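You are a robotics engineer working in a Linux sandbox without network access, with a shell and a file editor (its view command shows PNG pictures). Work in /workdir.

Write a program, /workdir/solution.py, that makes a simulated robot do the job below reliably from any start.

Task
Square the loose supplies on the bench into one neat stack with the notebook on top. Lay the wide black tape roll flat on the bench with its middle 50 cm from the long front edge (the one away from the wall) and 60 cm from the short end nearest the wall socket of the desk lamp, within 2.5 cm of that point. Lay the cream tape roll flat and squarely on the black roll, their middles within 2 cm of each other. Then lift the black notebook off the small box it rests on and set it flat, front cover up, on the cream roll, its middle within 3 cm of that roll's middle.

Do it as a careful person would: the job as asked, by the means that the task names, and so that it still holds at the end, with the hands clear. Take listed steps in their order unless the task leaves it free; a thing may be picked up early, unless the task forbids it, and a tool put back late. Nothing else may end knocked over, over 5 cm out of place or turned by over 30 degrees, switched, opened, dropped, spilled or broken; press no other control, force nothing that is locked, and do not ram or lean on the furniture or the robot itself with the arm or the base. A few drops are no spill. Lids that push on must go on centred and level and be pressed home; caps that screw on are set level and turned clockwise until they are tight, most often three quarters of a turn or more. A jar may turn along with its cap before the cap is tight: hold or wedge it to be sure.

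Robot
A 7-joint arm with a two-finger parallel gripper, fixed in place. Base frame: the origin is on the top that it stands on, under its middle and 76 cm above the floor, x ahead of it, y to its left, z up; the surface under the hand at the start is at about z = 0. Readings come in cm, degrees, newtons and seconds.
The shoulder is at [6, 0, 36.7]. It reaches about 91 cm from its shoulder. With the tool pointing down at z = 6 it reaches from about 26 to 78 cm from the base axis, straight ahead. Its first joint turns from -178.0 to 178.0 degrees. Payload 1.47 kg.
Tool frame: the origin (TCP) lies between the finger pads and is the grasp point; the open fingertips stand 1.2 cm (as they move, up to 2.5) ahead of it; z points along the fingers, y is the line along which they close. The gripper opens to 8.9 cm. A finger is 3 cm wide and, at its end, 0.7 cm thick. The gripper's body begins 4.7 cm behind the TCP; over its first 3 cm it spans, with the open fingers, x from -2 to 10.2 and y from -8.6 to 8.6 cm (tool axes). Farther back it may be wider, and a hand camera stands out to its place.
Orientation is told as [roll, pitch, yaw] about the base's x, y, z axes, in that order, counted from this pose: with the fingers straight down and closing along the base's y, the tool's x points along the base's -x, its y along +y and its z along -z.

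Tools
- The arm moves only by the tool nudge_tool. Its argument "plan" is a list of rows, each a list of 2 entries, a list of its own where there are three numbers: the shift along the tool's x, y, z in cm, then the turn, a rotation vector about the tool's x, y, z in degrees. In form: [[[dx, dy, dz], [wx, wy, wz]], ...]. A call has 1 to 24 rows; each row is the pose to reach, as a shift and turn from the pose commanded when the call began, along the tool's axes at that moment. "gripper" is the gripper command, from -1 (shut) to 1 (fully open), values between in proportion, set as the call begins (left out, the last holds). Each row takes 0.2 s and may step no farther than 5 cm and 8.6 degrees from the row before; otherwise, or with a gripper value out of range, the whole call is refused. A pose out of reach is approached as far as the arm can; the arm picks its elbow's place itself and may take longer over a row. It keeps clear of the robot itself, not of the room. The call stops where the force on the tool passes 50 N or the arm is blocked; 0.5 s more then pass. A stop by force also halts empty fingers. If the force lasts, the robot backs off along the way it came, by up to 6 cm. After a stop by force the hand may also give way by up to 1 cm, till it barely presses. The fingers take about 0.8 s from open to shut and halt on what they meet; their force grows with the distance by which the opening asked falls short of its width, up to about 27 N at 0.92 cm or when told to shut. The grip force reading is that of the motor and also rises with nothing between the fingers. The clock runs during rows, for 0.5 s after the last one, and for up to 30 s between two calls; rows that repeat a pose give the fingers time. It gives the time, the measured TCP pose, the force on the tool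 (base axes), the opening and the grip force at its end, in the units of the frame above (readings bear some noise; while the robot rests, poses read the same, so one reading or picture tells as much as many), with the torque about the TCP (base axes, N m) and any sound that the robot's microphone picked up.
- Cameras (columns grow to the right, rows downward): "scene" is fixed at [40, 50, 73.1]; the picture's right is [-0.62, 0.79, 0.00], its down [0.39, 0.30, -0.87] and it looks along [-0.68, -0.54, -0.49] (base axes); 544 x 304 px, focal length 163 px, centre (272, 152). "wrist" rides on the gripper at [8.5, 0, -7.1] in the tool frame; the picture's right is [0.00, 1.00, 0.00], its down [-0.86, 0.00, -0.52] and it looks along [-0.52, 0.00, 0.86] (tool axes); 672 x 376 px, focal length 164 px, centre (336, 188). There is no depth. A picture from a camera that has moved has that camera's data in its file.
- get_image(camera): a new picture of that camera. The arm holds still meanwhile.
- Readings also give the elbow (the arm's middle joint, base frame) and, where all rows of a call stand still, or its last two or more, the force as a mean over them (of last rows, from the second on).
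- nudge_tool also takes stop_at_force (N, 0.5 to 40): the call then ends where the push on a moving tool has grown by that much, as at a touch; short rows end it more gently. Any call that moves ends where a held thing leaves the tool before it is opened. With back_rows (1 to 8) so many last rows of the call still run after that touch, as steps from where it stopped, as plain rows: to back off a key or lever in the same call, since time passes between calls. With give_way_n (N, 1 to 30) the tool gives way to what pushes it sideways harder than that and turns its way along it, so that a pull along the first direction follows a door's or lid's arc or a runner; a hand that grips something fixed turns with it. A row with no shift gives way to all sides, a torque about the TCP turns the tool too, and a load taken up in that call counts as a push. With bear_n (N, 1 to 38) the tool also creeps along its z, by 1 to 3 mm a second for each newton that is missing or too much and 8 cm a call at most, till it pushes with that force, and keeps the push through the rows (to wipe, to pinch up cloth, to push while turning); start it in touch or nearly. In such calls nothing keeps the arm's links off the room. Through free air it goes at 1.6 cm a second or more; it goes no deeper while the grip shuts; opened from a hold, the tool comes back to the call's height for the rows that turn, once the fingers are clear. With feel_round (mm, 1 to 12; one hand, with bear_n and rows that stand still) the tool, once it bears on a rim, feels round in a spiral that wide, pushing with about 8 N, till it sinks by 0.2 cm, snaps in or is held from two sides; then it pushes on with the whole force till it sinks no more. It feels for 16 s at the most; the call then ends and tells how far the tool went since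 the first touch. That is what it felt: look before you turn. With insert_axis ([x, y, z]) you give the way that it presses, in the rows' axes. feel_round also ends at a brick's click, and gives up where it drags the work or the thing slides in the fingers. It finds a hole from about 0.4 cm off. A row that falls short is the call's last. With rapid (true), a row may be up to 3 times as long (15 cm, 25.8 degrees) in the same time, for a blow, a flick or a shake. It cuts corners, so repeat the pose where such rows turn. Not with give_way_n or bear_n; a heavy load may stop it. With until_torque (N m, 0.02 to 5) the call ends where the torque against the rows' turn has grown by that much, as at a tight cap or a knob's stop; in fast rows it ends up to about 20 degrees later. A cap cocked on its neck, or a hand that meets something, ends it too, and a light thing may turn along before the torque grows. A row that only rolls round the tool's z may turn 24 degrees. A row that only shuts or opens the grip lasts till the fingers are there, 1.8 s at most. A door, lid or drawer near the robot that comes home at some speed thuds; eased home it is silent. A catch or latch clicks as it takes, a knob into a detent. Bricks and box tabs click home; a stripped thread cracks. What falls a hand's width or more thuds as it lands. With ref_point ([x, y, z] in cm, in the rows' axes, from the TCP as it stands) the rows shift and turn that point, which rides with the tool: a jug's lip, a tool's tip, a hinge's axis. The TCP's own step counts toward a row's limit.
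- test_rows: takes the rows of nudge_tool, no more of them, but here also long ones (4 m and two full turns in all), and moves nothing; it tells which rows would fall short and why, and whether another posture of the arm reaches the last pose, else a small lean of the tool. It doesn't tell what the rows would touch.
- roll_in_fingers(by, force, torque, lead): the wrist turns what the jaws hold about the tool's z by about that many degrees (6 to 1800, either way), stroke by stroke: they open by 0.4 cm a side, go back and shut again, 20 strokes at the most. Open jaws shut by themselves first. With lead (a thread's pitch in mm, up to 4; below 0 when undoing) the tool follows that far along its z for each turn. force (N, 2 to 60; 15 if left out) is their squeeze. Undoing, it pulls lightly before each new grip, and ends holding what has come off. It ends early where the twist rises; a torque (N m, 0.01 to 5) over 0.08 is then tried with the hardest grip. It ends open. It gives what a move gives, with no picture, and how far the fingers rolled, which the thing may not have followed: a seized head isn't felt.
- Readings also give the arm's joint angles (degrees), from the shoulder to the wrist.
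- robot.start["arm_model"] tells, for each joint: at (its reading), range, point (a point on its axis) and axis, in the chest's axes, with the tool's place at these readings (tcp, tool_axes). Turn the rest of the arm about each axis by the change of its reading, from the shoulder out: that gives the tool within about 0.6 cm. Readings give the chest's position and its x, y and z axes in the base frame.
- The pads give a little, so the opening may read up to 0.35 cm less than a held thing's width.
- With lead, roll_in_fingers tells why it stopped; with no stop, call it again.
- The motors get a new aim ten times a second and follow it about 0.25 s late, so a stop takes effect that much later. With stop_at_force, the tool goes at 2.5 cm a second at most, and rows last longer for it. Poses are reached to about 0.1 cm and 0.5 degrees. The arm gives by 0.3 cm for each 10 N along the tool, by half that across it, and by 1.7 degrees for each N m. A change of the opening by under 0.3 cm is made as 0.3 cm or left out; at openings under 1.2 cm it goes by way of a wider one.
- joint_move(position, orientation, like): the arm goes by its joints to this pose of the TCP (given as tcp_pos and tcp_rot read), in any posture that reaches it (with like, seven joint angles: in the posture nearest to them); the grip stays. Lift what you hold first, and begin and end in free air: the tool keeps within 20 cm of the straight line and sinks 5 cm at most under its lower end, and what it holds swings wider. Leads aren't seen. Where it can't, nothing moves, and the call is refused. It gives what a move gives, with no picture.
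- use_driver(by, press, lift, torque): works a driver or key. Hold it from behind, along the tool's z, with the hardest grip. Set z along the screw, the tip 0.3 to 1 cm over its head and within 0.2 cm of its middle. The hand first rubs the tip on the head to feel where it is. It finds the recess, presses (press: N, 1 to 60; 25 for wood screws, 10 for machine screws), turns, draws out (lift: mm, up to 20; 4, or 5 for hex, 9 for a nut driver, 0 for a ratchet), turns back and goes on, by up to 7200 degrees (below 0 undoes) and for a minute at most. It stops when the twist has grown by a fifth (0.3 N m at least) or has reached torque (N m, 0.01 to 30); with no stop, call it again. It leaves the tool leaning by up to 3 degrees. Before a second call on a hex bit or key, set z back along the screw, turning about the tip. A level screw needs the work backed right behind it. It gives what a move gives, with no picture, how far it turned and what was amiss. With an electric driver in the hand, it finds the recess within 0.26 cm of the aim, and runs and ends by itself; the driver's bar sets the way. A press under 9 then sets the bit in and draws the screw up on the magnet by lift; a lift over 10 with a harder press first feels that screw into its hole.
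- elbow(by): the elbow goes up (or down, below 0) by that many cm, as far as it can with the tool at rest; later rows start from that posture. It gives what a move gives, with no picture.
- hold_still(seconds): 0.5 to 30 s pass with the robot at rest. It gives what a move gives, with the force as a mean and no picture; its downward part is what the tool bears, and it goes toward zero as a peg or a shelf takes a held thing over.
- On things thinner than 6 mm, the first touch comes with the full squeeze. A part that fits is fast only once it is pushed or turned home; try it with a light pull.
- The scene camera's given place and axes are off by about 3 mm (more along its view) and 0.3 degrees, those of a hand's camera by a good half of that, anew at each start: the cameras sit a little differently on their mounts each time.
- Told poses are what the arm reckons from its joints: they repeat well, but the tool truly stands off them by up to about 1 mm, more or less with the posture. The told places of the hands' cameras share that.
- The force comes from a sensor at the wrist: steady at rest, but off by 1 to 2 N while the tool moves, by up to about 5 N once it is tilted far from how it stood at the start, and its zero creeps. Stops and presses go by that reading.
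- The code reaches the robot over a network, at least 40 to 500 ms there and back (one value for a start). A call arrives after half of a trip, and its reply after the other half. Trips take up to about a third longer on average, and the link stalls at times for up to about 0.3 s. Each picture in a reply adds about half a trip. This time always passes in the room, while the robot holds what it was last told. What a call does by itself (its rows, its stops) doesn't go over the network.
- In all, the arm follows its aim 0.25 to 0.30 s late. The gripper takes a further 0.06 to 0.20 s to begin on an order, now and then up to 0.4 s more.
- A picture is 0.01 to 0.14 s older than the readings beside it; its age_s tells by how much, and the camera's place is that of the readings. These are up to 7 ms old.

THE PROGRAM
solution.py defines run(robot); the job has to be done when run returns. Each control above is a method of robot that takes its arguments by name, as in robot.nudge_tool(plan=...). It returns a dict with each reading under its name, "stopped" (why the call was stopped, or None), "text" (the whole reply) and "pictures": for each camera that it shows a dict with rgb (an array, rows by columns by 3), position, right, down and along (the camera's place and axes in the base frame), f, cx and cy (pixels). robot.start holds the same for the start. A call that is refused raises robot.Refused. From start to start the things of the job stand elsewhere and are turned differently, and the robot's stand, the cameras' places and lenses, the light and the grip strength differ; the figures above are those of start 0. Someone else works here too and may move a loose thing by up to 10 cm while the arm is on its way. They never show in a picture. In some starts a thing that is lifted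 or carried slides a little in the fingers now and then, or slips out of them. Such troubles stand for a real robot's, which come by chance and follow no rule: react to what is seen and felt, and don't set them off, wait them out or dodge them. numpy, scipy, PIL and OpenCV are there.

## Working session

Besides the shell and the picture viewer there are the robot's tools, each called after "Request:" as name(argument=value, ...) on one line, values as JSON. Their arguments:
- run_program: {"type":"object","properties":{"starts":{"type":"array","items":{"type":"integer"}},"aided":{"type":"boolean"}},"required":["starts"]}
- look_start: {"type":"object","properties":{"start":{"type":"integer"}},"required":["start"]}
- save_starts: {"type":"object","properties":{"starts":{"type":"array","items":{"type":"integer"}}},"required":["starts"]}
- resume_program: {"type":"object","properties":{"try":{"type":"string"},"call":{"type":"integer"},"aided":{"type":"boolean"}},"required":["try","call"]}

Start 0 reads:
clock: 0.0
tcp_pos: [32.88, -40.99, 25.0]
tcp_rot: [0.0, 0.0, 0.0]
ft_force: [0.0, 0.0, 0.0]
wrist_torque: [0.0, 0.0, 0.0]
gripper_width: 8.89
grip_force: 0.2
joint angles: [-51.9, 8.9, -5.0, 119.4, 1.0, 51.7, 122.5]
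elbow: [11.58, -7.9, 64.8]
chest position: [0.0, -0.01, 36.67]
chest axes: [[1.0, 0.0, 0.0], [0.0, 1.0, 0.0], [0.0, 0.0, 1.0]]
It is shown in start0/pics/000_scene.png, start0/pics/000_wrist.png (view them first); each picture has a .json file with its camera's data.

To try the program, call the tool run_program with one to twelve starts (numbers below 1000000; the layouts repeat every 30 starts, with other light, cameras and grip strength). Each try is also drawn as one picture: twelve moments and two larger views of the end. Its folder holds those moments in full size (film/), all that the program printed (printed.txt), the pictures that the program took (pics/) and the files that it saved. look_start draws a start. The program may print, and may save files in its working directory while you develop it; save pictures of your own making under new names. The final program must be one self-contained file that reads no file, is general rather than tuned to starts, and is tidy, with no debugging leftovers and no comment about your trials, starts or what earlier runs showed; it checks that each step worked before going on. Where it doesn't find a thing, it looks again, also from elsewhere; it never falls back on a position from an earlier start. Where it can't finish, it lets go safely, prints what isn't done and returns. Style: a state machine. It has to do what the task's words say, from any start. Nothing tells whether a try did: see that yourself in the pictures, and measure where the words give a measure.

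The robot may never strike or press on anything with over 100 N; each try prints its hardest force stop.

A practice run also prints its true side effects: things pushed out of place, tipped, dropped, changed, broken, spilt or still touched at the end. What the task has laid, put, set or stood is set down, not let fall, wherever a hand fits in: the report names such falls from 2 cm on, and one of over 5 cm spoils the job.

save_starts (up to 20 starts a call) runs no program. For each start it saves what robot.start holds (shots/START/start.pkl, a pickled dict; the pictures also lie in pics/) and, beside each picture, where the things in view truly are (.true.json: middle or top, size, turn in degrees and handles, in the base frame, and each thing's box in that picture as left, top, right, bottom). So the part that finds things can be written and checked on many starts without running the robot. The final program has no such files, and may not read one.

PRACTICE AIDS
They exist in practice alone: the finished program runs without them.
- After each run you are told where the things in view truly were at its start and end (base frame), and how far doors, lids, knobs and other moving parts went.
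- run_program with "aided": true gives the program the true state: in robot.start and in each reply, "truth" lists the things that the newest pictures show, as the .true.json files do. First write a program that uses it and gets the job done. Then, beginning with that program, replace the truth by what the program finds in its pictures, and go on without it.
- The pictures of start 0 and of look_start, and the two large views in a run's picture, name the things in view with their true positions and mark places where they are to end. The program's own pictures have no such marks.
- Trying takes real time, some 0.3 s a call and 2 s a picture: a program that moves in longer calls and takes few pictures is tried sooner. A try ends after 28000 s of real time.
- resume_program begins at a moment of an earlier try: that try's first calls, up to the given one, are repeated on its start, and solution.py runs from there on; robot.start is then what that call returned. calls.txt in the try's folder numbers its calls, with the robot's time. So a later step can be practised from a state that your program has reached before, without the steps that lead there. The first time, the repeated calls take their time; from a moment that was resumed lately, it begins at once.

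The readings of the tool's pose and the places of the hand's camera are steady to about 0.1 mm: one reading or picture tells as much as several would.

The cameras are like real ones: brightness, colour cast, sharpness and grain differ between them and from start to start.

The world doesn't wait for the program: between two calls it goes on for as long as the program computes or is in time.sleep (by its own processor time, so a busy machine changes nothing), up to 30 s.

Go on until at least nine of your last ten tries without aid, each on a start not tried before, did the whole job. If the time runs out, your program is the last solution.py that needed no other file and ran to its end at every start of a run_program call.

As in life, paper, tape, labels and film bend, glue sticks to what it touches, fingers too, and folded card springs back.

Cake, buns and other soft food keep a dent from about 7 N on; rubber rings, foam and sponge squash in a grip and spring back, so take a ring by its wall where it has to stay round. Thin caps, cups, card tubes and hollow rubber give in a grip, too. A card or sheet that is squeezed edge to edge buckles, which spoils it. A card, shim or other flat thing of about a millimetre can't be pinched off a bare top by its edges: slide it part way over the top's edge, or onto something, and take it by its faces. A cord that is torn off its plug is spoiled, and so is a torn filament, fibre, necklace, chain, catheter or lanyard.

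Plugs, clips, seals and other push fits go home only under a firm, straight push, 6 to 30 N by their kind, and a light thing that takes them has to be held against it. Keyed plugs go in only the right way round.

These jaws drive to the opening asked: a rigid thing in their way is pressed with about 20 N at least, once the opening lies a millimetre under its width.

```bash
cd /workdir; ls -laR . | head -50; cat start0/pics/*.json; nproc; python3 -V; python3 -c "import numpy, scipy, cv2, PIL; print(numpy.__version__, scipy.__version__, cv2.__version__, PIL.__version__)"
```

```text
.:
total 16
drwxr-xr-x  4 agent agent 4096 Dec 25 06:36 .
drwxr-xr-x 22 root  root  4096 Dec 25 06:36 ..
drwxr-xr-x  2 agent agent 4096 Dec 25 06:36 pics
drwxr-xr-x  3 agent agent 4096 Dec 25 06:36 start0

./pics:
total 8
drwxr-xr-x 2 agent agent 4096 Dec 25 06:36 .
drwxr-xr-x 4 agent agent 4096 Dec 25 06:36 ..

./start0:
total 12
drwxr-xr-x 3 agent agent 4096 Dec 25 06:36 .
drwxr-xr-x 4 agent agent 4096 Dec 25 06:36 ..
drwxr-xr-x 2 agent agent 4096 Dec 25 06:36 pics

./start0/pics:
total 648
drwxr-xr-x 2 agent agent   4096 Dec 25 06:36 .
drwxr-xr-x 3 agent agent   4096 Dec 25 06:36 ..
-rw-r--r-- 1 agent agent    190 Jan  1  1970 000_scene.json
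-rw-r--r-- 1 agent agent 270857 Jan  1  1970 000_scene.png
-rw-r--r-- 1 agent agent    194 Jan  1  1970 000_wrist.json
-rw-r--r-- 1 agent agent 369125 Jan  1  1970 000_wrist.png
{"position": [40.0, 50.0, 73.1], "right": [-0.6195, 0.785, 0.0], "down": [0.3856, 0.3043, -0.871], "along": [-0.6837, -0.5396, -0.4912], "f": 163.0, "cx": 272.0, "cy": 152.0, "age_s": 0.044}{"position": [24.33, -40.97, 32.01], "right": [-0.0013, 1.0, -0.0003], "down": [0.8558, 0.0013, 0.5173], "along": [0.5173, 0.0004, -0.8558], "f": 164.2, "cx": 336.0, "cy": 188.0, "age_s": 0.045}2
Python 3.13.15
2.3.5 1.16.1 4.12.0 12.3.0
```

View /workdir/start0/pics/000_scene.png

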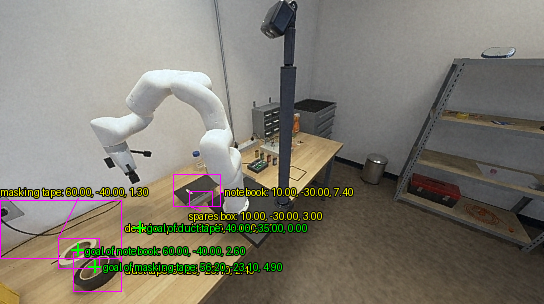

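View /workdir/start0/pics/000_wrist.png

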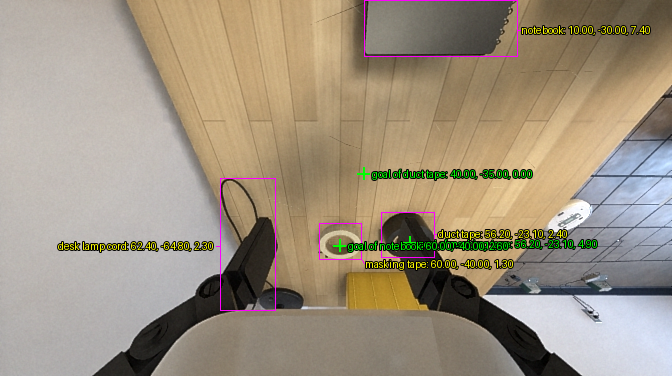

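Request:
save_starts(starts=[0,1,2,3,4,5,6,7,8,9,10,11,12,13,14,15,16,17,18,19])

```text
shots/0: start.pkl, pics/000_scene.true.json, pics/000_wrist.true.json
shots/1: start.pkl, pics/000_scene.true.json, pics/000_wrist.true.json
shots/2: start.pkl, pics/000_scene.true.json, pics/000_wrist.true.json
shots/3: start.pkl, pics/000_scene.true.json, pics/000_wrist.true.json
shots/4: start.pkl, pics/000_scene.true.json, pics/000_wrist.true.json
shots/5: start.pkl, pics/000_scene.true.json, pics/000_wrist.true.json
shots/6: start.pkl, pics/000_scene.true.json, pics/000_wrist.true.json
shots/7: start.pkl, pics/000_scene.true.json, pics/000_wrist.true.json
shots/8: start.pkl, pics/000_scene.true.json, pics/000_wrist.true.json
shots/9: start.pkl, pics/000_scene.true.json, pics/000_wrist.true.json
shots/10: start.pkl, pics/000_scene.true.json, pics/000_wrist.true.json
shots/11: start.pkl, pics/000_scene.true.json, pics/000_wrist.true.json
shots/12: start.pkl, pics/000_scene.true.json, pics/000_wrist.true.json
shots/13: start.pkl, pics/000_scene.true.json, pics/000_wrist.true.json
shots/14: start.pkl, pics/000_scene.true.json, pics/000_wrist.true.json
shots/15: start.pkl, pics/000_scene.true.json, pics/000_wrist.true.json
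shots/16: start.pkl, pics/000_scene.true.json, pics/000_wrist.true.json
shots/17: start.pkl, pics/000_scene.true.json, pics/000_wrist.true.json
shots/18: start.pkl, pics/000_scene.true.json, pics/000_wrist.true.json
shots/19: start.pkl, pics/000_scene.true.json, pics/000_wrist.true.json
```

Request:
look_start(start=1)

```text
clock: 0.0
tcp_pos: [19.51, -32.91, 26.95]
tcp_rot: [0.1, 0.1, -0.1]
ft_force: [0.0, 0.0, 0.0]
wrist_torque: [0.0, 0.0, 0.0]
gripper_width: 8.88
grip_force: 0.0
joint angles: [-72.3, -17.8, 4.5, 145.0, 1.6, 52.9, 111.1]
elbow: [5.2, 3.91, 66.2]
chest position: [0.02, -0.0, 36.71]
chest axes: [[1.0, -0.0002, 0.0], [0.0002, 1.0, 0.0], [0.0, 0.0, 1.0]]
pictures: runs/002_start1/pics/000_scene.png, runs/002_start1/pics/000_wrist.png
```

Request:
save_starts(starts=[20,21,22,23,24,25,26,27,28,29])

```text
shots/20: start.pkl, pics/000_scene.true.json, pics/000_wrist.true.json
shots/21: start.pkl, pics/000_scene.true.json, pics/000_wrist.true.json
shots/22: start.pkl, pics/000_scene.true.json, pics/000_wrist.true.json
shots/23: start.pkl, pics/000_scene.true.json, pics/000_wrist.true.json
shots/24: start.pkl, pics/000_scene.true.json, pics/000_wrist.true.json
shots/25: start.pkl, pics/000_scene.true.json, pics/000_wrist.true.json
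shots/26: start.pkl, pics/000_scene.true.json, pics/000_wrist.true.json
shots/27: start.pkl, pics/000_scene.true.json, pics/000_wrist.true.json
shots/28: start.pkl, pics/000_scene.true.json, pics/000_wrist.true.json
shots/29: start.pkl, pics/000_scene.true.json, pics/000_wrist.true.json
```

```bash
cd /workdir; ls shots/0 shots/0/pics; cat shots/0/pics/*.true.json; python3 -c "
import pickle
s=pickle.load(open('shots/0/start.pkl','rb'))
for k,v in s.items():
    if k=='pictures':
        for c,p in v.items(): print(c,{a:(b.shape if hasattr(b,'shape') and a=='rgb' else b) for a,b in p.items()})
    else: print(k,repr(v))
"
```

```text
shots/0:
pics
start.pkl

shots/0/pics:
000_scene.json
000_scene.png
000_scene.true.json
000_wrist.json
000_wrist.png
000_wrist.true.json
{"time_s": 0.0, "things": [{"name": "duct tape", "centre": [56.2, -23.1, 2.4], "size": [11.5, 11.5, 4.8], "yaw": 88.0, "tilt": 0, "foot_top_z": [0.0, 4.8], "box": [73, 252, 121, 291]}, {"name": "masking tape", "centre": [60.0, -40.0, 1.3], "size": [11.2, 11.2, 2.5], "yaw": -90.0, "tilt": 0, "foot_top_z": [0.0, 2.5], "box": [58, 238, 99, 268]}, {"name": "notebook", "centre": [10.0, -30.0, 7.4], "size": [15.5, 21.0, 1.3], "yaw": -90.0, "tilt": 0, "foot_top_z": [6.8, 8.1], "box": [173, 174, 220, 206]}, {"name": "spares box", "centre": [10.0, -30.0, 3.0], "size": [16.2, 9.0, 6.1], "yaw": 0.0, "tilt": 0, "foot_top_z": [0.0, 6.1], "box": [189, 191, 212, 206]}, {"name": "desk lamp cord", "centre": [62.4, -64.8, 2.3], "corners": [[86.2, -63.5, 0.8], [41.7, -63.4, 0.3], [41.9, -66.3, 0.3], [86.2, -63.5, 0.8]], "top_z": 17.2, "box": [0, 200, 121, 258]}]}{"time_s": 0.0, "things": [{"name": "duct tape", "centre": [56.2, -23.1, 2.4], "size": [11.5, 11.5, 4.8], "yaw": 88.0, "tilt": 0, "foot_top_z": [0.0, 4.8], "box": [381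, 212, 434, 257]}, {"name": "masking tape", "centre": [60.0, -40.0, 1.3], "size": [11.2, 11.2, 2.5], "yaw": -90.0, "tilt": 0, "foot_top_z": [0.0, 2.5], "box": [319, 223, 361, 259]}, {"name": "notebook", "centre": [10.0, -30.0, 7.4], "size": [15.5, 21.0, 1.3], "yaw": -90.0, "tilt": 0, "foot_top_z": [6.8, 8.1], "box": [364, 0, 517, 56]}, {"name": "spares box", "centre": [10.0, -30.0, 3.0], "size": [16.2, 9.0, 6.1], "yaw": 0.0, "tilt": 0, "foot_top_z": [0.0, 6.1]}, {"name": "desk lamp cord", "centre": [62.4, -64.8, 2.3], "corners": [[86.2, -63.5, 0.8], [41.7, -63.4, 0.3], [41.9, -66.3, 0.3], [86.2, -63.5, 0.8]], "top_z": 17.2, "box": [220, 178, 275, 310]}]}stopped None
text 'clock: 0.0\ntcp_pos: [32.88, -40.99, 25.0]\ntcp_rot: [0.0, 0.0, 0.0]\nft_force: [0.0, 0.0, 0.0]\nwrist_torque: [0.0, 0.0, 0.0]\ngripper_width: 8.89\ngrip_force: 0.2\njoint angles: [-51.9, 8.9, -5.0, 119.4, 1.0, 51.7, 122.5]\nelbow: [11.58, -7.9, 64.8]\nchest position: [0.0, -0.01, 36.67]\nchest axes: [[1.0, 0.0, 0.0], [0.0, 1.0, 0.0], [0.0, 0.0, 1.0]]'
clock 0.0
tcp_pos [32.88, -40.99, 25.0]
tcp_rot [0.0, 0.0, 0.0]
ft_force [0.0, 0.0, 0.0]
wrist_torque [0.0, 0.0, 0.0]
gripper_width 8.89
grip_force 0.2
joint angles [-51.9, 8.9, -5.0, 119.4, 1.0, 51.7, 122.5]
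elbow [11.58, -7.9, 64.8]
chest position [0.0, -0.01, 36.67]
chest axes [[1.0, 0.0, 0.0], [0.0, 1.0, 0.0], [0.0, 0.0, 1.0]]
scene {'position': array([40. , 50. , 73.1]), 'right': array([-0.6195,  0.785 ,  0.    ]), 'down': array([ 0.3856,  0.3043, -0.871 ]), 'along': array([-0.6837, -0.5396, -0.4912]), 'f': 163.0, 'cx': 272.0, 'cy': 152.0, 'age_s': 0.044, 'rgb': (304, 544, 3)}
wrist {'position': array([ 24.33, -40.97,  32.01]), 'right': array([-1.3e-03,  1.0e+00, -3.0e-04]), 'down': array([0.8558, 0.0013, 0.5173]), 'along': array([ 5.173e-01,  4.000e-04, -8.558e-01]), 'f': 164.2, 'cx': 336.0, 'cy': 188.0, 'age_s': 0.045, 'rgb': (376, 672, 3)}
arm_model {'at': [-51.88, 8.95, -5.04, 119.39, 1.02, 51.71, 122.49], 'range': [[-175.0, 175.0], [-116.0, 118.0], [-175.0, 175.0], [-3.0, 181.0], [-175.0, 175.0], [-95.0, 178.0], [-175.0, 175.0]], 'point': [[6.0, 0.0, 0.0], [6.0, 0.0, 0.0], [8.81, -3.59, 28.95], [11.64, -7.93, 28.13], [28.79, -34.58, 12.99], [28.79, -34.58, 12.99], [32.87, -40.98, 3.29]], 'axis': [[0.0, 0.0, 1.0], [0.7867, 0.6173, 0.0], [0.096, -0.1224, 0.9878], [0.8373, 0.5466, -0.0137], [0.4219, -0.6617, -0.6197], [0.8433, 0.5375, 0.0002], [0.0001, 0.0003, -1.0]], 'slides': [False, False, False, False, False, False, False], 'tcp': [32.87, -40.98, -11.69], 'tool_axes': [[-1.0, -0.0004, -0.0001], [-0.0004, 1.0, 0.0003], [0.0001, 0.0003, -1.0]]}
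```

View /workdir/runs/002_start1/pics/000_wrist.png

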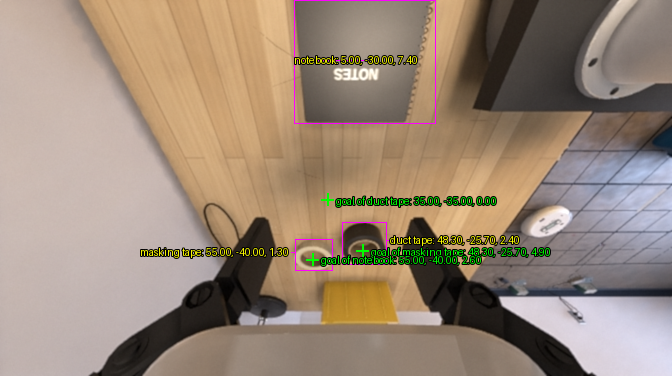

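View /workdir/runs/002_start1/pics/000_scene.png

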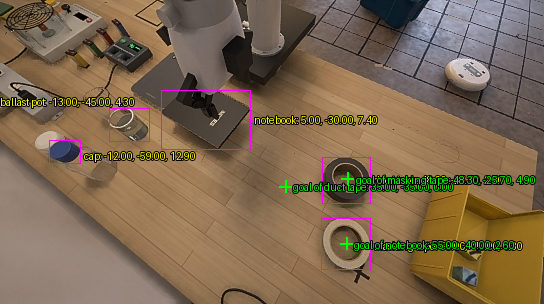

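```bash
cd /workdir; cat > tab.py <<'E'
import pickle,json,numpy as np
for i in range(30):
    s=pickle.load(open(f'shots/{i}/start.pkl','rb'))
    T={}
    for c in ('scene','wrist'):
        for t in json.load(open(f'shots/{i}/pics/000_{c}.true.json'))['things']: T[t['name']]=t
    p=s['pictures']['scene'];w=s['pictures']['wrist']
    print(i,'tcp',s['tcp_pos'],s['tcp_rot'],'scene',p['position'],p['along'],p['f'],p['rgb'].shape,'wf',w['f'],w['rgb'].shape)
    for n,t in T.items():
        print('     ',n,t.get('centre'),t.get('size'),t.get('yaw'),t.get('tilt'),t.get('foot_top_z'),t.get('corners',''))
E
python3 tab.py
python3 - <<'E'
from PIL import Image
for c in ('scene','wrist'):
  for k in range(3):
    ims=[Image.open(f'/workdir/shots/{i}/pics/000_{c}.png') for i in range(k*10,k*10+10)]
    w,h=ims[0].size
    M=Image.new('RGB',(w*3,h*4))
    for j,im in enumerate(ims): M.paste(im,((j%3)*w,(j//3)*h))
    M.save(f'/workdir/pics/m_{c}{k}.png')
E
```

```text
0 tcp [32.88, -40.99, 25.0] [0.0, 0.0, 0.0] scene [40.  50.  73.1] [-0.6837 -0.5396 -0.4912] 163.0 (304, 544, 3) wf 164.2 (376, 672, 3)
      duct tape [56.2, -23.1, 2.4] [11.5, 11.5, 4.8] 88.0 0 [0.0, 4.8] 
      masking tape [60.0, -40.0, 1.3] [11.2, 11.2, 2.5] -90.0 0 [0.0, 2.5] 
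      notebook [10.0, -30.0, 7.4] [15.5, 21.0, 1.3] -90.0 0 [6.8, 8.1] 
      spares box [10.0, -30.0, 3.0] [16.2, 9.0, 6.1] 0.0 0 [0.0, 6.1] 
      desk lamp cord [62.4, -64.8, 2.3] None None None None [[86.2, -63.5, 0.8], [41.7, -63.4, 0.3], [41.9, -66.3, 0.3], [86.2, -63.5, 0.8]]
1 tcp [19.51, -32.91, 26.95] [0.1, 0.1, -0.1] scene [ 40.   -50.    57.11] [-0.2214  0.3505 -0.91  ] 205.5 (304, 544, 3) wf 164.2 (376, 672, 3)
      duct tape [48.3, -25.7, 2.4] [11.5, 11.5, 4.8] -96.0 0 [0.0, 4.8] 
      lab bench None [82.0, 216.0] -90.0 None None 
      masking tape [55.0, -40.0, 1.3] [11.2, 11.2, 2.5] -90.0 0 [0.0, 2.5] 
      notebook [5.0, -30.0, 7.4] [15.5, 21.0, 1.3] -90.0 0 [6.8, 8.1] 
      ballast pot [-13.0, -45.0, 4.3] [6.4, 6.4, 8.5] 180.0 0 [0.0, 8.5] 
      cap [-12.0, -59.0, 12.9] [4.7, 4.7, 2.6] 180.0 0 [11.6, 14.2] 
2 tcp [42.19, -19.03, 32.94] [0.1, -0.2, -0.2] scene [ 40.   -50.    57.11] [-0.216   0.4455 -0.8688] 185.1 (304, 544, 3) wf 164.2 (376, 672, 3)
      duct tape [55.3, -12.3, 2.4] [11.5, 11.5, 4.8] 169.0 0 [0.0, 4.8] 
      lab bench None [82.0, 216.0] -90.0 None None 
      masking tape [60.0, -40.0, 1.3] [11.2, 11.2, 2.5] -90.0 0 [0.0, 2.5] 
      notebook [10.0, -30.0, 7.4] [15.5, 21.0, 1.3] -90.0 0 [6.8, 8.1] 
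3 tcp [12.14, -38.42, 26.16] [0.1, 0.0, 0.0] scene [ 40.   -50.    73.11] [ 0.1624  0.3829 -0.9094] 233.2 (304, 544, 3) wf 164.2 (376, 672, 3)
      duct tape [59.9, -26.1, 2.4] [11.5, 11.5, 4.8] -87.0 0 [0.0, 4.8] 
      lab bench None [82.0, 216.0] -90.0 None None 
      masking tape [65.0, -40.0, 1.3] [11.2, 11.2, 2.5] -90.0 0 [0.0, 2.5] 
      notebook [15.0, -30.0, 7.4] [15.5, 21.0, 1.3] -90.0 0 [6.8, 8.1] 
      ballast pot [-3.0, -45.0, 4.3] [6.4, 6.4, 8.5] 180.0 0 [0.0, 8.5] 
      cap [-2.0, -59.0, 12.9] [4.7, 4.7, 2.6] 180.0 0 [11.6, 14.2] 
      lab bottle [-2.0, -59.0, 6.8] [7.0, 7.0, 13.6] 180.0 0 [0.0, 13.6] 
      bench scale [-9.0, -24.0, 0.9] [17.0, 22.0, 1.8] 180.0 0 [0.0, 1.8] 
      bench scale tare button [-14.5, -15.4, 1.9] None None None None 
4 tcp [53.44, -0.58, 22.55] [0.0, -0.1, 0.0] scene [ 22.   -50.    73.11] [ 0.5014  0.0816 -0.8614] 173.4 (304, 544, 3) wf 164.2 (376, 672, 3)
      duct tape [67.6, -18.2, 2.4] [11.5, 11.5, 4.8] -63.0 0 [0.0, 4.8] 
      masking tape [70.0, -40.0, 1.3] [11.2, 11.2, 2.5] -90.0 0 [0.0, 2.5] 
      notebook [20.0, -30.0, 7.4] [15.5, 21.0, 1.3] -90.0 0 [6.8, 8.1] 
5 tcp [46.05, -5.18, 29.15] [0.0, -0.1, 0.0] scene [  5.07 -49.97  57.01] [ 0.612   0.1913 -0.7674] 195.4 (304, 544, 3) wf 164.2 (376, 672, 3)
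      duct tape [61.2, -16.8, 2.4] [11.5, 11.5, 4.8] -10.0 0 [0.0, 4.8] 
      masking tape [65.0, -40.0, 1.3] [11.2, 11.2, 2.5] -90.0 0 [0.0, 2.5] 
      notebook [15.0, -30.0, 7.4] [15.5, 21.0, 1.3] -90.0 0 [6.8, 8.1] 
6 tcp [45.33, -9.66, 30.25] [-0.1, -0.1, 0.2] scene [ 22.  -50.   57.1] [ 0.2429  0.5608 -0.7915] 200.7 (304, 544, 3) wf 164.2 (376, 672, 3)
      duct tape [59.3, -7.9, 2.4] [11.5, 11.5, 4.8] 83.0 0 [0.0, 4.8] 
      lab bench None [82.0, 216.0] -90.0 None None 
      masking tape [65.0, -40.0, 1.3] [11.2, 11.2, 2.5] -90.0 0 [0.0, 2.5] 
      notebook [15.0, -30.0, 7.4] [15.5, 21.0, 1.3] -90.0 0 [6.8, 8.1] 
7 tcp [45.68, -7.52, 31.29] [0.0, 0.0, 0.0] scene [ 39.98 -49.9   56.97] [-0.1626  0.5922 -0.7892] 178.1 (304, 544, 3) wf 164.2 (376, 672, 3)
      duct tape [61.1, -23.9, 2.4] [11.5, 11.5, 4.8] -29.0 0 [0.0, 4.8] 
      lab bench None [82.0, 216.0] -90.0 None None 
      masking tape [65.0, -40.0, 1.3] [11.2, 11.2, 2.5] -90.0 0 [0.0, 2.5] 
      notebook [15.0, -30.0, 7.4] [15.5, 21.0, 1.3] -90.0 0 [6.8, 8.1] 
8 tcp [18.37, -38.24, 29.03] [0.0, 0.0, 0.1] scene [40.   50.   73.11] [ 0.4662 -0.7724 -0.4313] 228.0 (304, 544, 3) wf 164.2 (376, 672, 3)
      duct tape [59.5, -14.3, 2.4] [11.5, 11.5, 4.8] -25.0 0 [0.0, 4.8] 
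      masking tape [62.6, -44.9, 1.3] [11.2, 11.2, 2.5] 89.0 0 [0.0, 2.5] 
      notebook [15.0, -30.0, 7.4] [15.5, 21.0, 1.3] -90.0 0 [6.8, 8.1] 
      spares box [15.0, -30.0, 3.0] [16.2, 9.0, 6.1] 0.0 0 [0.0, 6.1] 
      cap [-2.0, -59.0, 12.9] [4.7, 4.7, 2.6] 180.0 0 [11.6, 14.2] 
      ballast pot [-3.0, -45.0, 4.3] [6.4, 6.4, 8.5] 180.0 0 [0.0, 8.5] 
      lab bottle [-2.0, -59.0, 6.8] [7.0, 7.0, 13.6] 180.0 0 [0.0, 13.6] 
      bench scale [-9.0, -24.0, 0.9] [17.0, 22.0, 1.8] 180.0 0 [0.0, 1.8] 
9 tcp [51.53, -14.23, 23.14] [0.0, -0.1, 0.0] scene [  5.  -50.   57.1] [ 0.4388  0.1462 -0.8866] 163.0 (304, 544, 3) wf 164.2 (376, 672, 3)
      duct tape [57.6, -17.5, 2.4] [11.5, 11.5, 4.8] 176.0 0 [0.0, 4.8] 
      lab bench None [82.0, 216.0] -90.0 None None 
      masking tape [60.0, -40.0, 1.3] [11.2, 11.2, 2.5] -90.0 0 [0.0, 2.5] 
      notebook [10.0, -30.0, 7.4] [15.5, 21.0, 1.3] -90.0 0 [6.8, 8.1] 
      cube bin [83.0, -26.0, 6.3] [15.0, 23.5, 12.5] 180.0 0 [0.0, 12.5] 
10 tcp [37.44, -36.48, 31.47] [0.0, 0.0, 0.0] scene [  5.  -50.   57.1] [ 0.487  -0.1013 -0.8675] 190.5 (304, 544, 3) wf 164.2 (376, 672, 3)
      duct tape [58.2, -23.0, 2.4] [11.5, 11.5, 4.8] 126.0 0 [0.0, 4.8] 
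      masking tape [65.0, -40.0, 1.3] [11.2, 11.2, 2.5] -90.0 0 [0.0, 2.5] 
      notebook [15.0, -30.0, 7.4] [15.5, 21.0, 1.3] -90.0 0 [6.8, 8.1] 
11 tcp [38.89, -23.97, 26.29] [0.0, 0.0, 0.0] scene [40.  65.  73.1] [ 0.4159 -0.6783 -0.6058] 193.1 (304, 544, 3) wf 164.2 (376, 672, 3)
      duct tape [66.5, -8.5, 2.4] [11.5, 11.5, 4.8] -148.0 0 [0.0, 4.8] 
      lab bench None [82.0, 216.0] -90.0 None None 
      masking tape [70.0, -40.0, 1.3] [11.2, 11.2, 2.5] -90.0 0 [0.0, 2.5] 
      notebook [20.0, -30.0, 7.4] [15.5, 21.0, 1.3] -90.0 0 [6.8, 8.1] 
      spares box [20.0, -30.0, 3.0] [16.2, 9.0, 6.1] 0.0 0 [0.0, 6.1] 
12 tcp [45.64, -7.76, 28.03] [0.0, 0.0, 0.1] scene [  5.  -50.   57.1] [ 0.2679  0.6623 -0.6997] 194.8 (304, 544, 3) wf 164.2 (376, 672, 3)
      duct tape [65.0, -20.0, 2.4] [11.5, 11.5, 4.8] -90.0 0 [0.0, 4.8] 
      lab bench None [82.0, 216.0] -90.0 None None 
      masking tape [66.7, -47.8, 1.3] [11.2, 11.2, 2.5] -5.0 0 [0.0, 2.5] 
      notebook [20.0, -30.0, 7.4] [15.5, 21.0, 1.3] -90.0 0 [6.8, 8.1] 
13 tcp [45.57, -8.18, 30.21] [0.0, 0.0, 0.0] scene [ 22.  -50.   73.1] [ 0.3381  0.3293 -0.8816] 232.4 (304, 544, 3) wf 164.2 (376, 672, 3)
      duct tape [61.3, -14.8, 2.4] [11.5, 11.5, 4.8] 75.0 0 [0.0, 4.8] 
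      lab bench None [82.0, 216.0] -90.0 None None 
      masking tape [65.0, -40.0, 1.3] [11.2, 11.2, 2.5] -90.0 0 [0.0, 2.5] 
      notebook [15.0, -30.0, 7.4] [15.5, 21.0, 1.3] -90.0 0 [6.8, 8.1] 
14 tcp [16.41, -37.19, 32.6] [-0.1, -0.1, -0.2] scene [40.  50.  57.1] [ 0.3114 -0.799  -0.5143] 225.5 (304, 544, 3) wf 164.2 (376, 672, 3)
      duct tape [60.4, -8.9, 2.4] [11.5, 11.5, 4.8] -129.0 0 [0.0, 4.8] 
      masking tape [65.0, -40.0, 1.3] [11.2, 11.2, 2.5] -90.0 0 [0.0, 2.5] 
      notebook [15.0, -30.0, 7.4] [15.5, 21.0, 1.3] -90.0 0 [6.8, 8.1] 
      spares box [15.0, -30.0, 3.0] [16.2, 9.0, 6.1] 0.0 0 [0.0, 6.1] 
      cap [-2.0, -59.0, 12.9] [4.7, 4.7, 2.6] 180.0 0 [11.6, 14.2] 
      ballast pot [-3.0, -45.0, 4.3] [6.4, 6.4, 8.5] 180.0 0 [0.0, 8.5] 
      lab bottle [-2.0, -59.0, 6.8] [7.0, 7.0, 13.6] 180.0 0 [0.0, 13.6] 
      lab beaker [-13.5, -44.0, 4.8] [7.5, 7.1, 9.5] -180.0 0 [0.0, 9.5] 
      bench scale [-9.0, -24.0, 0.9] [17.0, 22.0, 1.8] -180.0 0 [0.0, 1.8] 
15 tcp [26.8, -29.24, 28.8] [0.0, 0.1, -0.1] scene [ 22.  -50.   57.1] [ 0.277   0.2539 -0.9267] 251.8 (304, 544, 3) wf 164.2 (376, 672, 3)
      duct tape [59.1, -16.8, 2.4] [11.5, 11.5, 4.8] -145.0 0 [0.0, 4.8] 
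      lab bench None [82.0, 216.0] -90.0 None None 
      masking tape [65.0, -40.0, 1.3] [11.2, 11.2, 2.5] -90.0 0 [0.0, 2.5] 
      notebook [15.0, -30.0, 7.4] [15.5, 21.0, 1.3] -90.0 0 [6.8, 8.1] 
16 tcp [23.54, -31.0, 28.35] [0.0, 0.2, 0.1] scene [  5.  -50.   57.1] [ 0.2154  0.6702 -0.7102] 191.0 (304, 544, 3) wf 164.2 (376, 672, 3)
      duct tape [61.2, -25.2, 2.4] [11.5, 11.5, 4.8] -76.0 0 [0.0, 4.8] 
      lab bench None [82.0, 216.0] -90.0 None None 
      masking tape [65.0, -40.0, 1.3] [11.2, 11.2, 2.5] -90.0 0 [0.0, 2.5] 
      notebook [15.0, -30.0, 7.4] [15.5, 21.0, 1.3] -90.0 0 [6.8, 8.1] 
      bench scale [-9.0, -24.0, 0.9] [17.0, 22.0, 1.8] 180.0 0 [0.0, 1.8] 
17 tcp [49.59, 3.07, 29.35] [0.0, -0.1, -0.1] scene [  5.  -50.   57.1] [ 0.5842  0.3916 -0.7109] 163.0 (304, 544, 3) wf 164.2 (376, 672, 3)
      duct tape [58.4, -7.6, 2.4] [11.5, 11.5, 4.8] -124.0 0 [0.0, 4.8] 
      masking tape [60.0, -40.0, 1.3] [11.2, 11.2, 2.5] -90.0 0 [0.0, 2.5] 
      notebook [10.0, -30.0, 7.4] [15.5, 21.0, 1.3] -90.0 0 [6.8, 8.1] 
18 tcp [44.67, -12.16, 31.8] [0.0, 0.0, 0.0] scene [ 22.  -50.   73.1] [-0.1138  0.3579 -0.9268] 246.7 (304, 544, 3) wf 164.2 (376, 672, 3)
      duct tape [53.2, -12.3, 2.4] [11.5, 11.5, 4.8] 77.0 0 [0.0, 4.8] 
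      lab bench None [82.0, 216.0] -90.0 None None 
      masking tape [60.0, -40.0, 1.3] [11.2, 11.2, 2.5] -90.0 0 [0.0, 2.5] 
      notebook [10.0, -30.0, 7.4] [15.5, 21.0, 1.3] -90.0 0 [6.8, 8.1] 
19 tcp [52.11, -11.57, 22.63] [0.0, 0.0, -0.1] scene [  5.  -50.   57.1] [ 0.1924  0.5977 -0.7783] 241.9 (304, 544, 3) wf 164.2 (376, 672, 3)
      duct tape [55.0, -20.0, 2.4] [11.5, 11.5, 4.8] -90.0 0 [0.0, 4.8] 
      lab bench None [82.0, 216.0] -90.0 None None 
      masking tape [56.9, -39.0, 1.3] [11.2, 11.2, 2.5] 85.0 0 [0.0, 2.5] 
      notebook [10.0, -30.0, 7.4] [15.5, 21.0, 1.3] -90.0 0 [6.8, 8.1] 
      cube bin [83.0, -26.0, 6.3] [15.0, 23.5, 12.5] 180.0 0 [0.0, 12.5] 
20 tcp [27.13, -23.09, 29.07] [0.0, 0.0, -0.1] scene [  5.  -50.   73.1] [ 0.1436  0.3601 -0.9218] 241.6 (304, 544, 3) wf 164.2 (376, 672, 3)
      duct tape [62.8, -17.1, 2.4] [11.5, 11.5, 4.8] 43.0 0 [0.0, 4.8] 
      lab bench None [82.0, 216.0] -90.0 None None 
      masking tape [65.0, -40.0, 1.3] [11.2, 11.2, 2.5] -90.0 0 [0.0, 2.5] 
      notebook [15.0, -30.0, 7.4] [15.5, 21.0, 1.3] -90.0 0 [6.8, 8.1] 
21 tcp [27.47, -34.81, 24.46] [0.0, 0.0, 0.0] scene [40.  65.  73.1] [-0.1997 -0.6181 -0.7603] 199.8 (304, 544, 3) wf 164.2 (376, 672, 3)
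      duct tape [68.4, -26.1, 2.4] [11.5, 11.5, 4.8] -11.0 0 [0.0, 4.8] 
      lab bench None [82.0, 216.0] -90.0 None None 
      masking tape [70.0, -40.0, 1.3] [11.2, 11.2, 2.5] -90.0 0 [0.0, 2.5] 
      notebook [20.0, -30.0, 7.4] [15.5, 21.0, 1.3] -90.0 0 [6.8, 8.1] 
      spares box [20.0, -30.0, 3.0] [16.2, 9.0, 6.1] 0.0 0 [0.0, 6.1] 
      ballast pot [2.0, -45.0, 4.3] [6.4, 6.4, 8.5] 180.0 0 [0.0, 8.5] 
      cap [3.0, -59.0, 12.9] [4.7, 4.7, 2.6] 180.0 0 [11.6, 14.2] 
      lab bottle [3.0, -59.0, 6.8] [7.0, 7.0, 13.6] 180.0 0 [0.0, 13.6] 
      bench scale [-4.0, -24.0, 0.9] [17.0, 22.0, 1.8] 180.0 0 [0.0, 1.8] 
22 tcp [47.39, 1.74, 32.09] [0.0, 0.0, -0.1] scene [ 40.   -50.    73.11] [-0.1852  0.4428 -0.8773] 214.0 (304, 544, 3) wf 164.2 (376, 672, 3)
      duct tape [58.7, -12.8, 2.4] [11.5, 11.5, 4.8] -142.0 0 [0.0, 4.8] 
      lab bench None [82.0, 216.0] -90.0 None None 
      masking tape [65.0, -40.0, 1.3] [11.2, 11.2, 2.5] -90.0 0 [0.0, 2.5] 
      notebook [15.0, -30.0, 7.4] [15.5, 21.0, 1.3] -90.0 0 [6.8, 8.1] 
23 tcp [35.68, -38.57, 28.79] [0.0, 0.0, 0.0] scene [40.   65.   73.11] [ 0.1142 -0.8432 -0.5253] 198.3 (304, 544, 3) wf 164.2 (376, 672, 3)
      duct tape [62.8, -14.2, 2.4] [11.5, 11.5, 4.8] -17.0 0 [0.0, 4.8] 
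      masking tape [65.0, -40.0, 1.3] [11.2, 11.2, 2.5] -90.0 0 [0.0, 2.5] 
      notebook [15.0, -30.0, 7.4] [15.5, 21.0, 1.3] -90.0 0 [6.8, 8.1] 
      spares box [15.0, -30.0, 3.0] [16.2, 9.0, 6.1] 0.0 0 [0.0, 6.1] 
24 tcp [29.41, -23.93, 27.69] [0.0, 0.0, 0.0] scene [  5.   -50.    57.11] [ 0.1362  0.6203 -0.7724] 215.3 (304, 544, 3) wf 164.2 (376, 672, 3)
      duct tape [60.7, -23.7, 2.4] [11.5, 11.5, 4.8] -140.0 0 [0.0, 4.8] 
      lab bench None [82.0, 216.0] -90.0 None None 
      masking tape [65.0, -40.0, 1.3] [11.2, 11.2, 2.5] -90.0 0 [0.0, 2.5] 
      notebook [15.0, -30.0, 7.4] [15.5, 21.0, 1.3] -90.0 0 [6.8, 8.1] 
25 tcp [20.17, -35.93, 30.75] [0.1, 0.0, 0.0] scene [40.  65.  57.1] [ 0.3084 -0.9362 -0.1683] 211.3 (304, 544, 3) wf 164.2 (376, 672, 3)
      duct tape [57.8, -13.8, 2.4] [11.5, 11.5, 4.8] 17.0 0 [0.0, 4.8] 
      masking tape [60.0, -40.0, 1.3] [11.2, 11.2, 2.5] -90.0 0 [0.0, 2.5] 
      notebook [10.0, -30.0, 7.4] [15.5, 21.0, 1.3] -90.0 0 [6.8, 8.1] 
      lid [10.0, -30.0, 5.9] [17.0, 9.8, 1.7] 0.0 0 [5.1, 6.8] 
      spares box [10.0, -30.0, 3.0] [16.2, 9.0, 6.1] 0.0 0 [0.0, 6.1] 
      ballast pot [-8.0, -45.0, 4.3] [6.4, 6.4, 8.5] 180.0 0 [0.0, 8.5] 
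      lab bottle [-7.0, -59.0, 6.8] [7.0, 7.0, 13.6] 180.0 0 [0.0, 13.6] 
26 tcp [34.94, -27.63, 32.62] [0.0, 0.1, 0.1] scene [ 40.   -50.    73.11] [ 0.1188  0.2467 -0.9618] 211.2 (304, 544, 3) wf 164.2 (376, 672, 3)
      duct tape [63.2, -22.7, 2.4] [11.5, 11.5, 4.8] 28.0 0 [0.0, 4.8] 
      lab bench None [82.0, 216.0] -90.0 None None 
      masking tape [65.0, -40.0, 1.3] [11.2, 11.2, 2.5] -90.0 0 [0.0, 2.5] 
      notebook [15.0, -30.0, 7.4] [15.5, 21.0, 1.3] -90.0 0 [6.8, 8.1] 
27 tcp [37.83, -27.03, 32.76] [-0.1, 0.0, -0.1] scene [ 40.  -50.   57.1] [-0.3233  0.2843 -0.9026] 175.9 (304, 544, 3) wf 164.2 (376, 672, 3)
      duct tape [60.4, -11.1, 2.4] [11.5, 11.5, 4.8] -10.0 0 [0.0, 4.8] 
      lab bench None [82.0, 216.0] -90.0 None None 
      masking tape [65.0, -40.0, 1.3] [11.2, 11.2, 2.5] -90.0 0 [0.0, 2.5] 
      notebook [15.0, -30.0, 7.4] [15.5, 21.0, 1.3] -90.0 0 [6.8, 8.1] 
28 tcp [37.54, -23.09, 26.56] [0.0, 0.0, 0.0] scene [40.  50.  73.1] [ 0.0853 -0.893  -0.4418] 251.6 (304, 544, 3) wf 164.2 (376, 672, 3)
      duct tape [61.0, -13.7, 2.4] [11.5, 11.5, 4.8] 99.0 0 [0.0, 4.8] 
      masking tape [65.0, -40.0, 1.3] [11.2, 11.2, 2.5] -90.0 0 [0.0, 2.5] 
      notebook [15.0, -30.0, 7.4] [15.5, 21.0, 1.3] -90.0 0 [6.8, 8.1] 
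      spares box [15.0, -30.0, 3.0] [16.2, 9.0, 6.1] 0.0 0 [0.0, 6.1] 
29 tcp [53.16, 5.51, 25.44] [0.0, -0.1, 0.0] scene [ 22.  -50.   73.1] [ 0.3868  0.2844 -0.8772] 231.2 (304, 544, 3) wf 164.2 (376, 672, 3)
      duct tape [65.9, -16.9, 2.4] [11.5, 11.5, 4.8] 70.0 0 [0.0, 4.8] 
      lab bench None [82.0, 216.0] -90.0 None None 
      masking tape [70.0, -40.0, 1.3] [11.2, 11.2, 2.5] -90.0 0 [0.0, 2.5] 
      notebook [20.0, -30.0, 7.4] [15.5, 21.0, 1.3] -90.0 0 [6.8, 8.1] 
```

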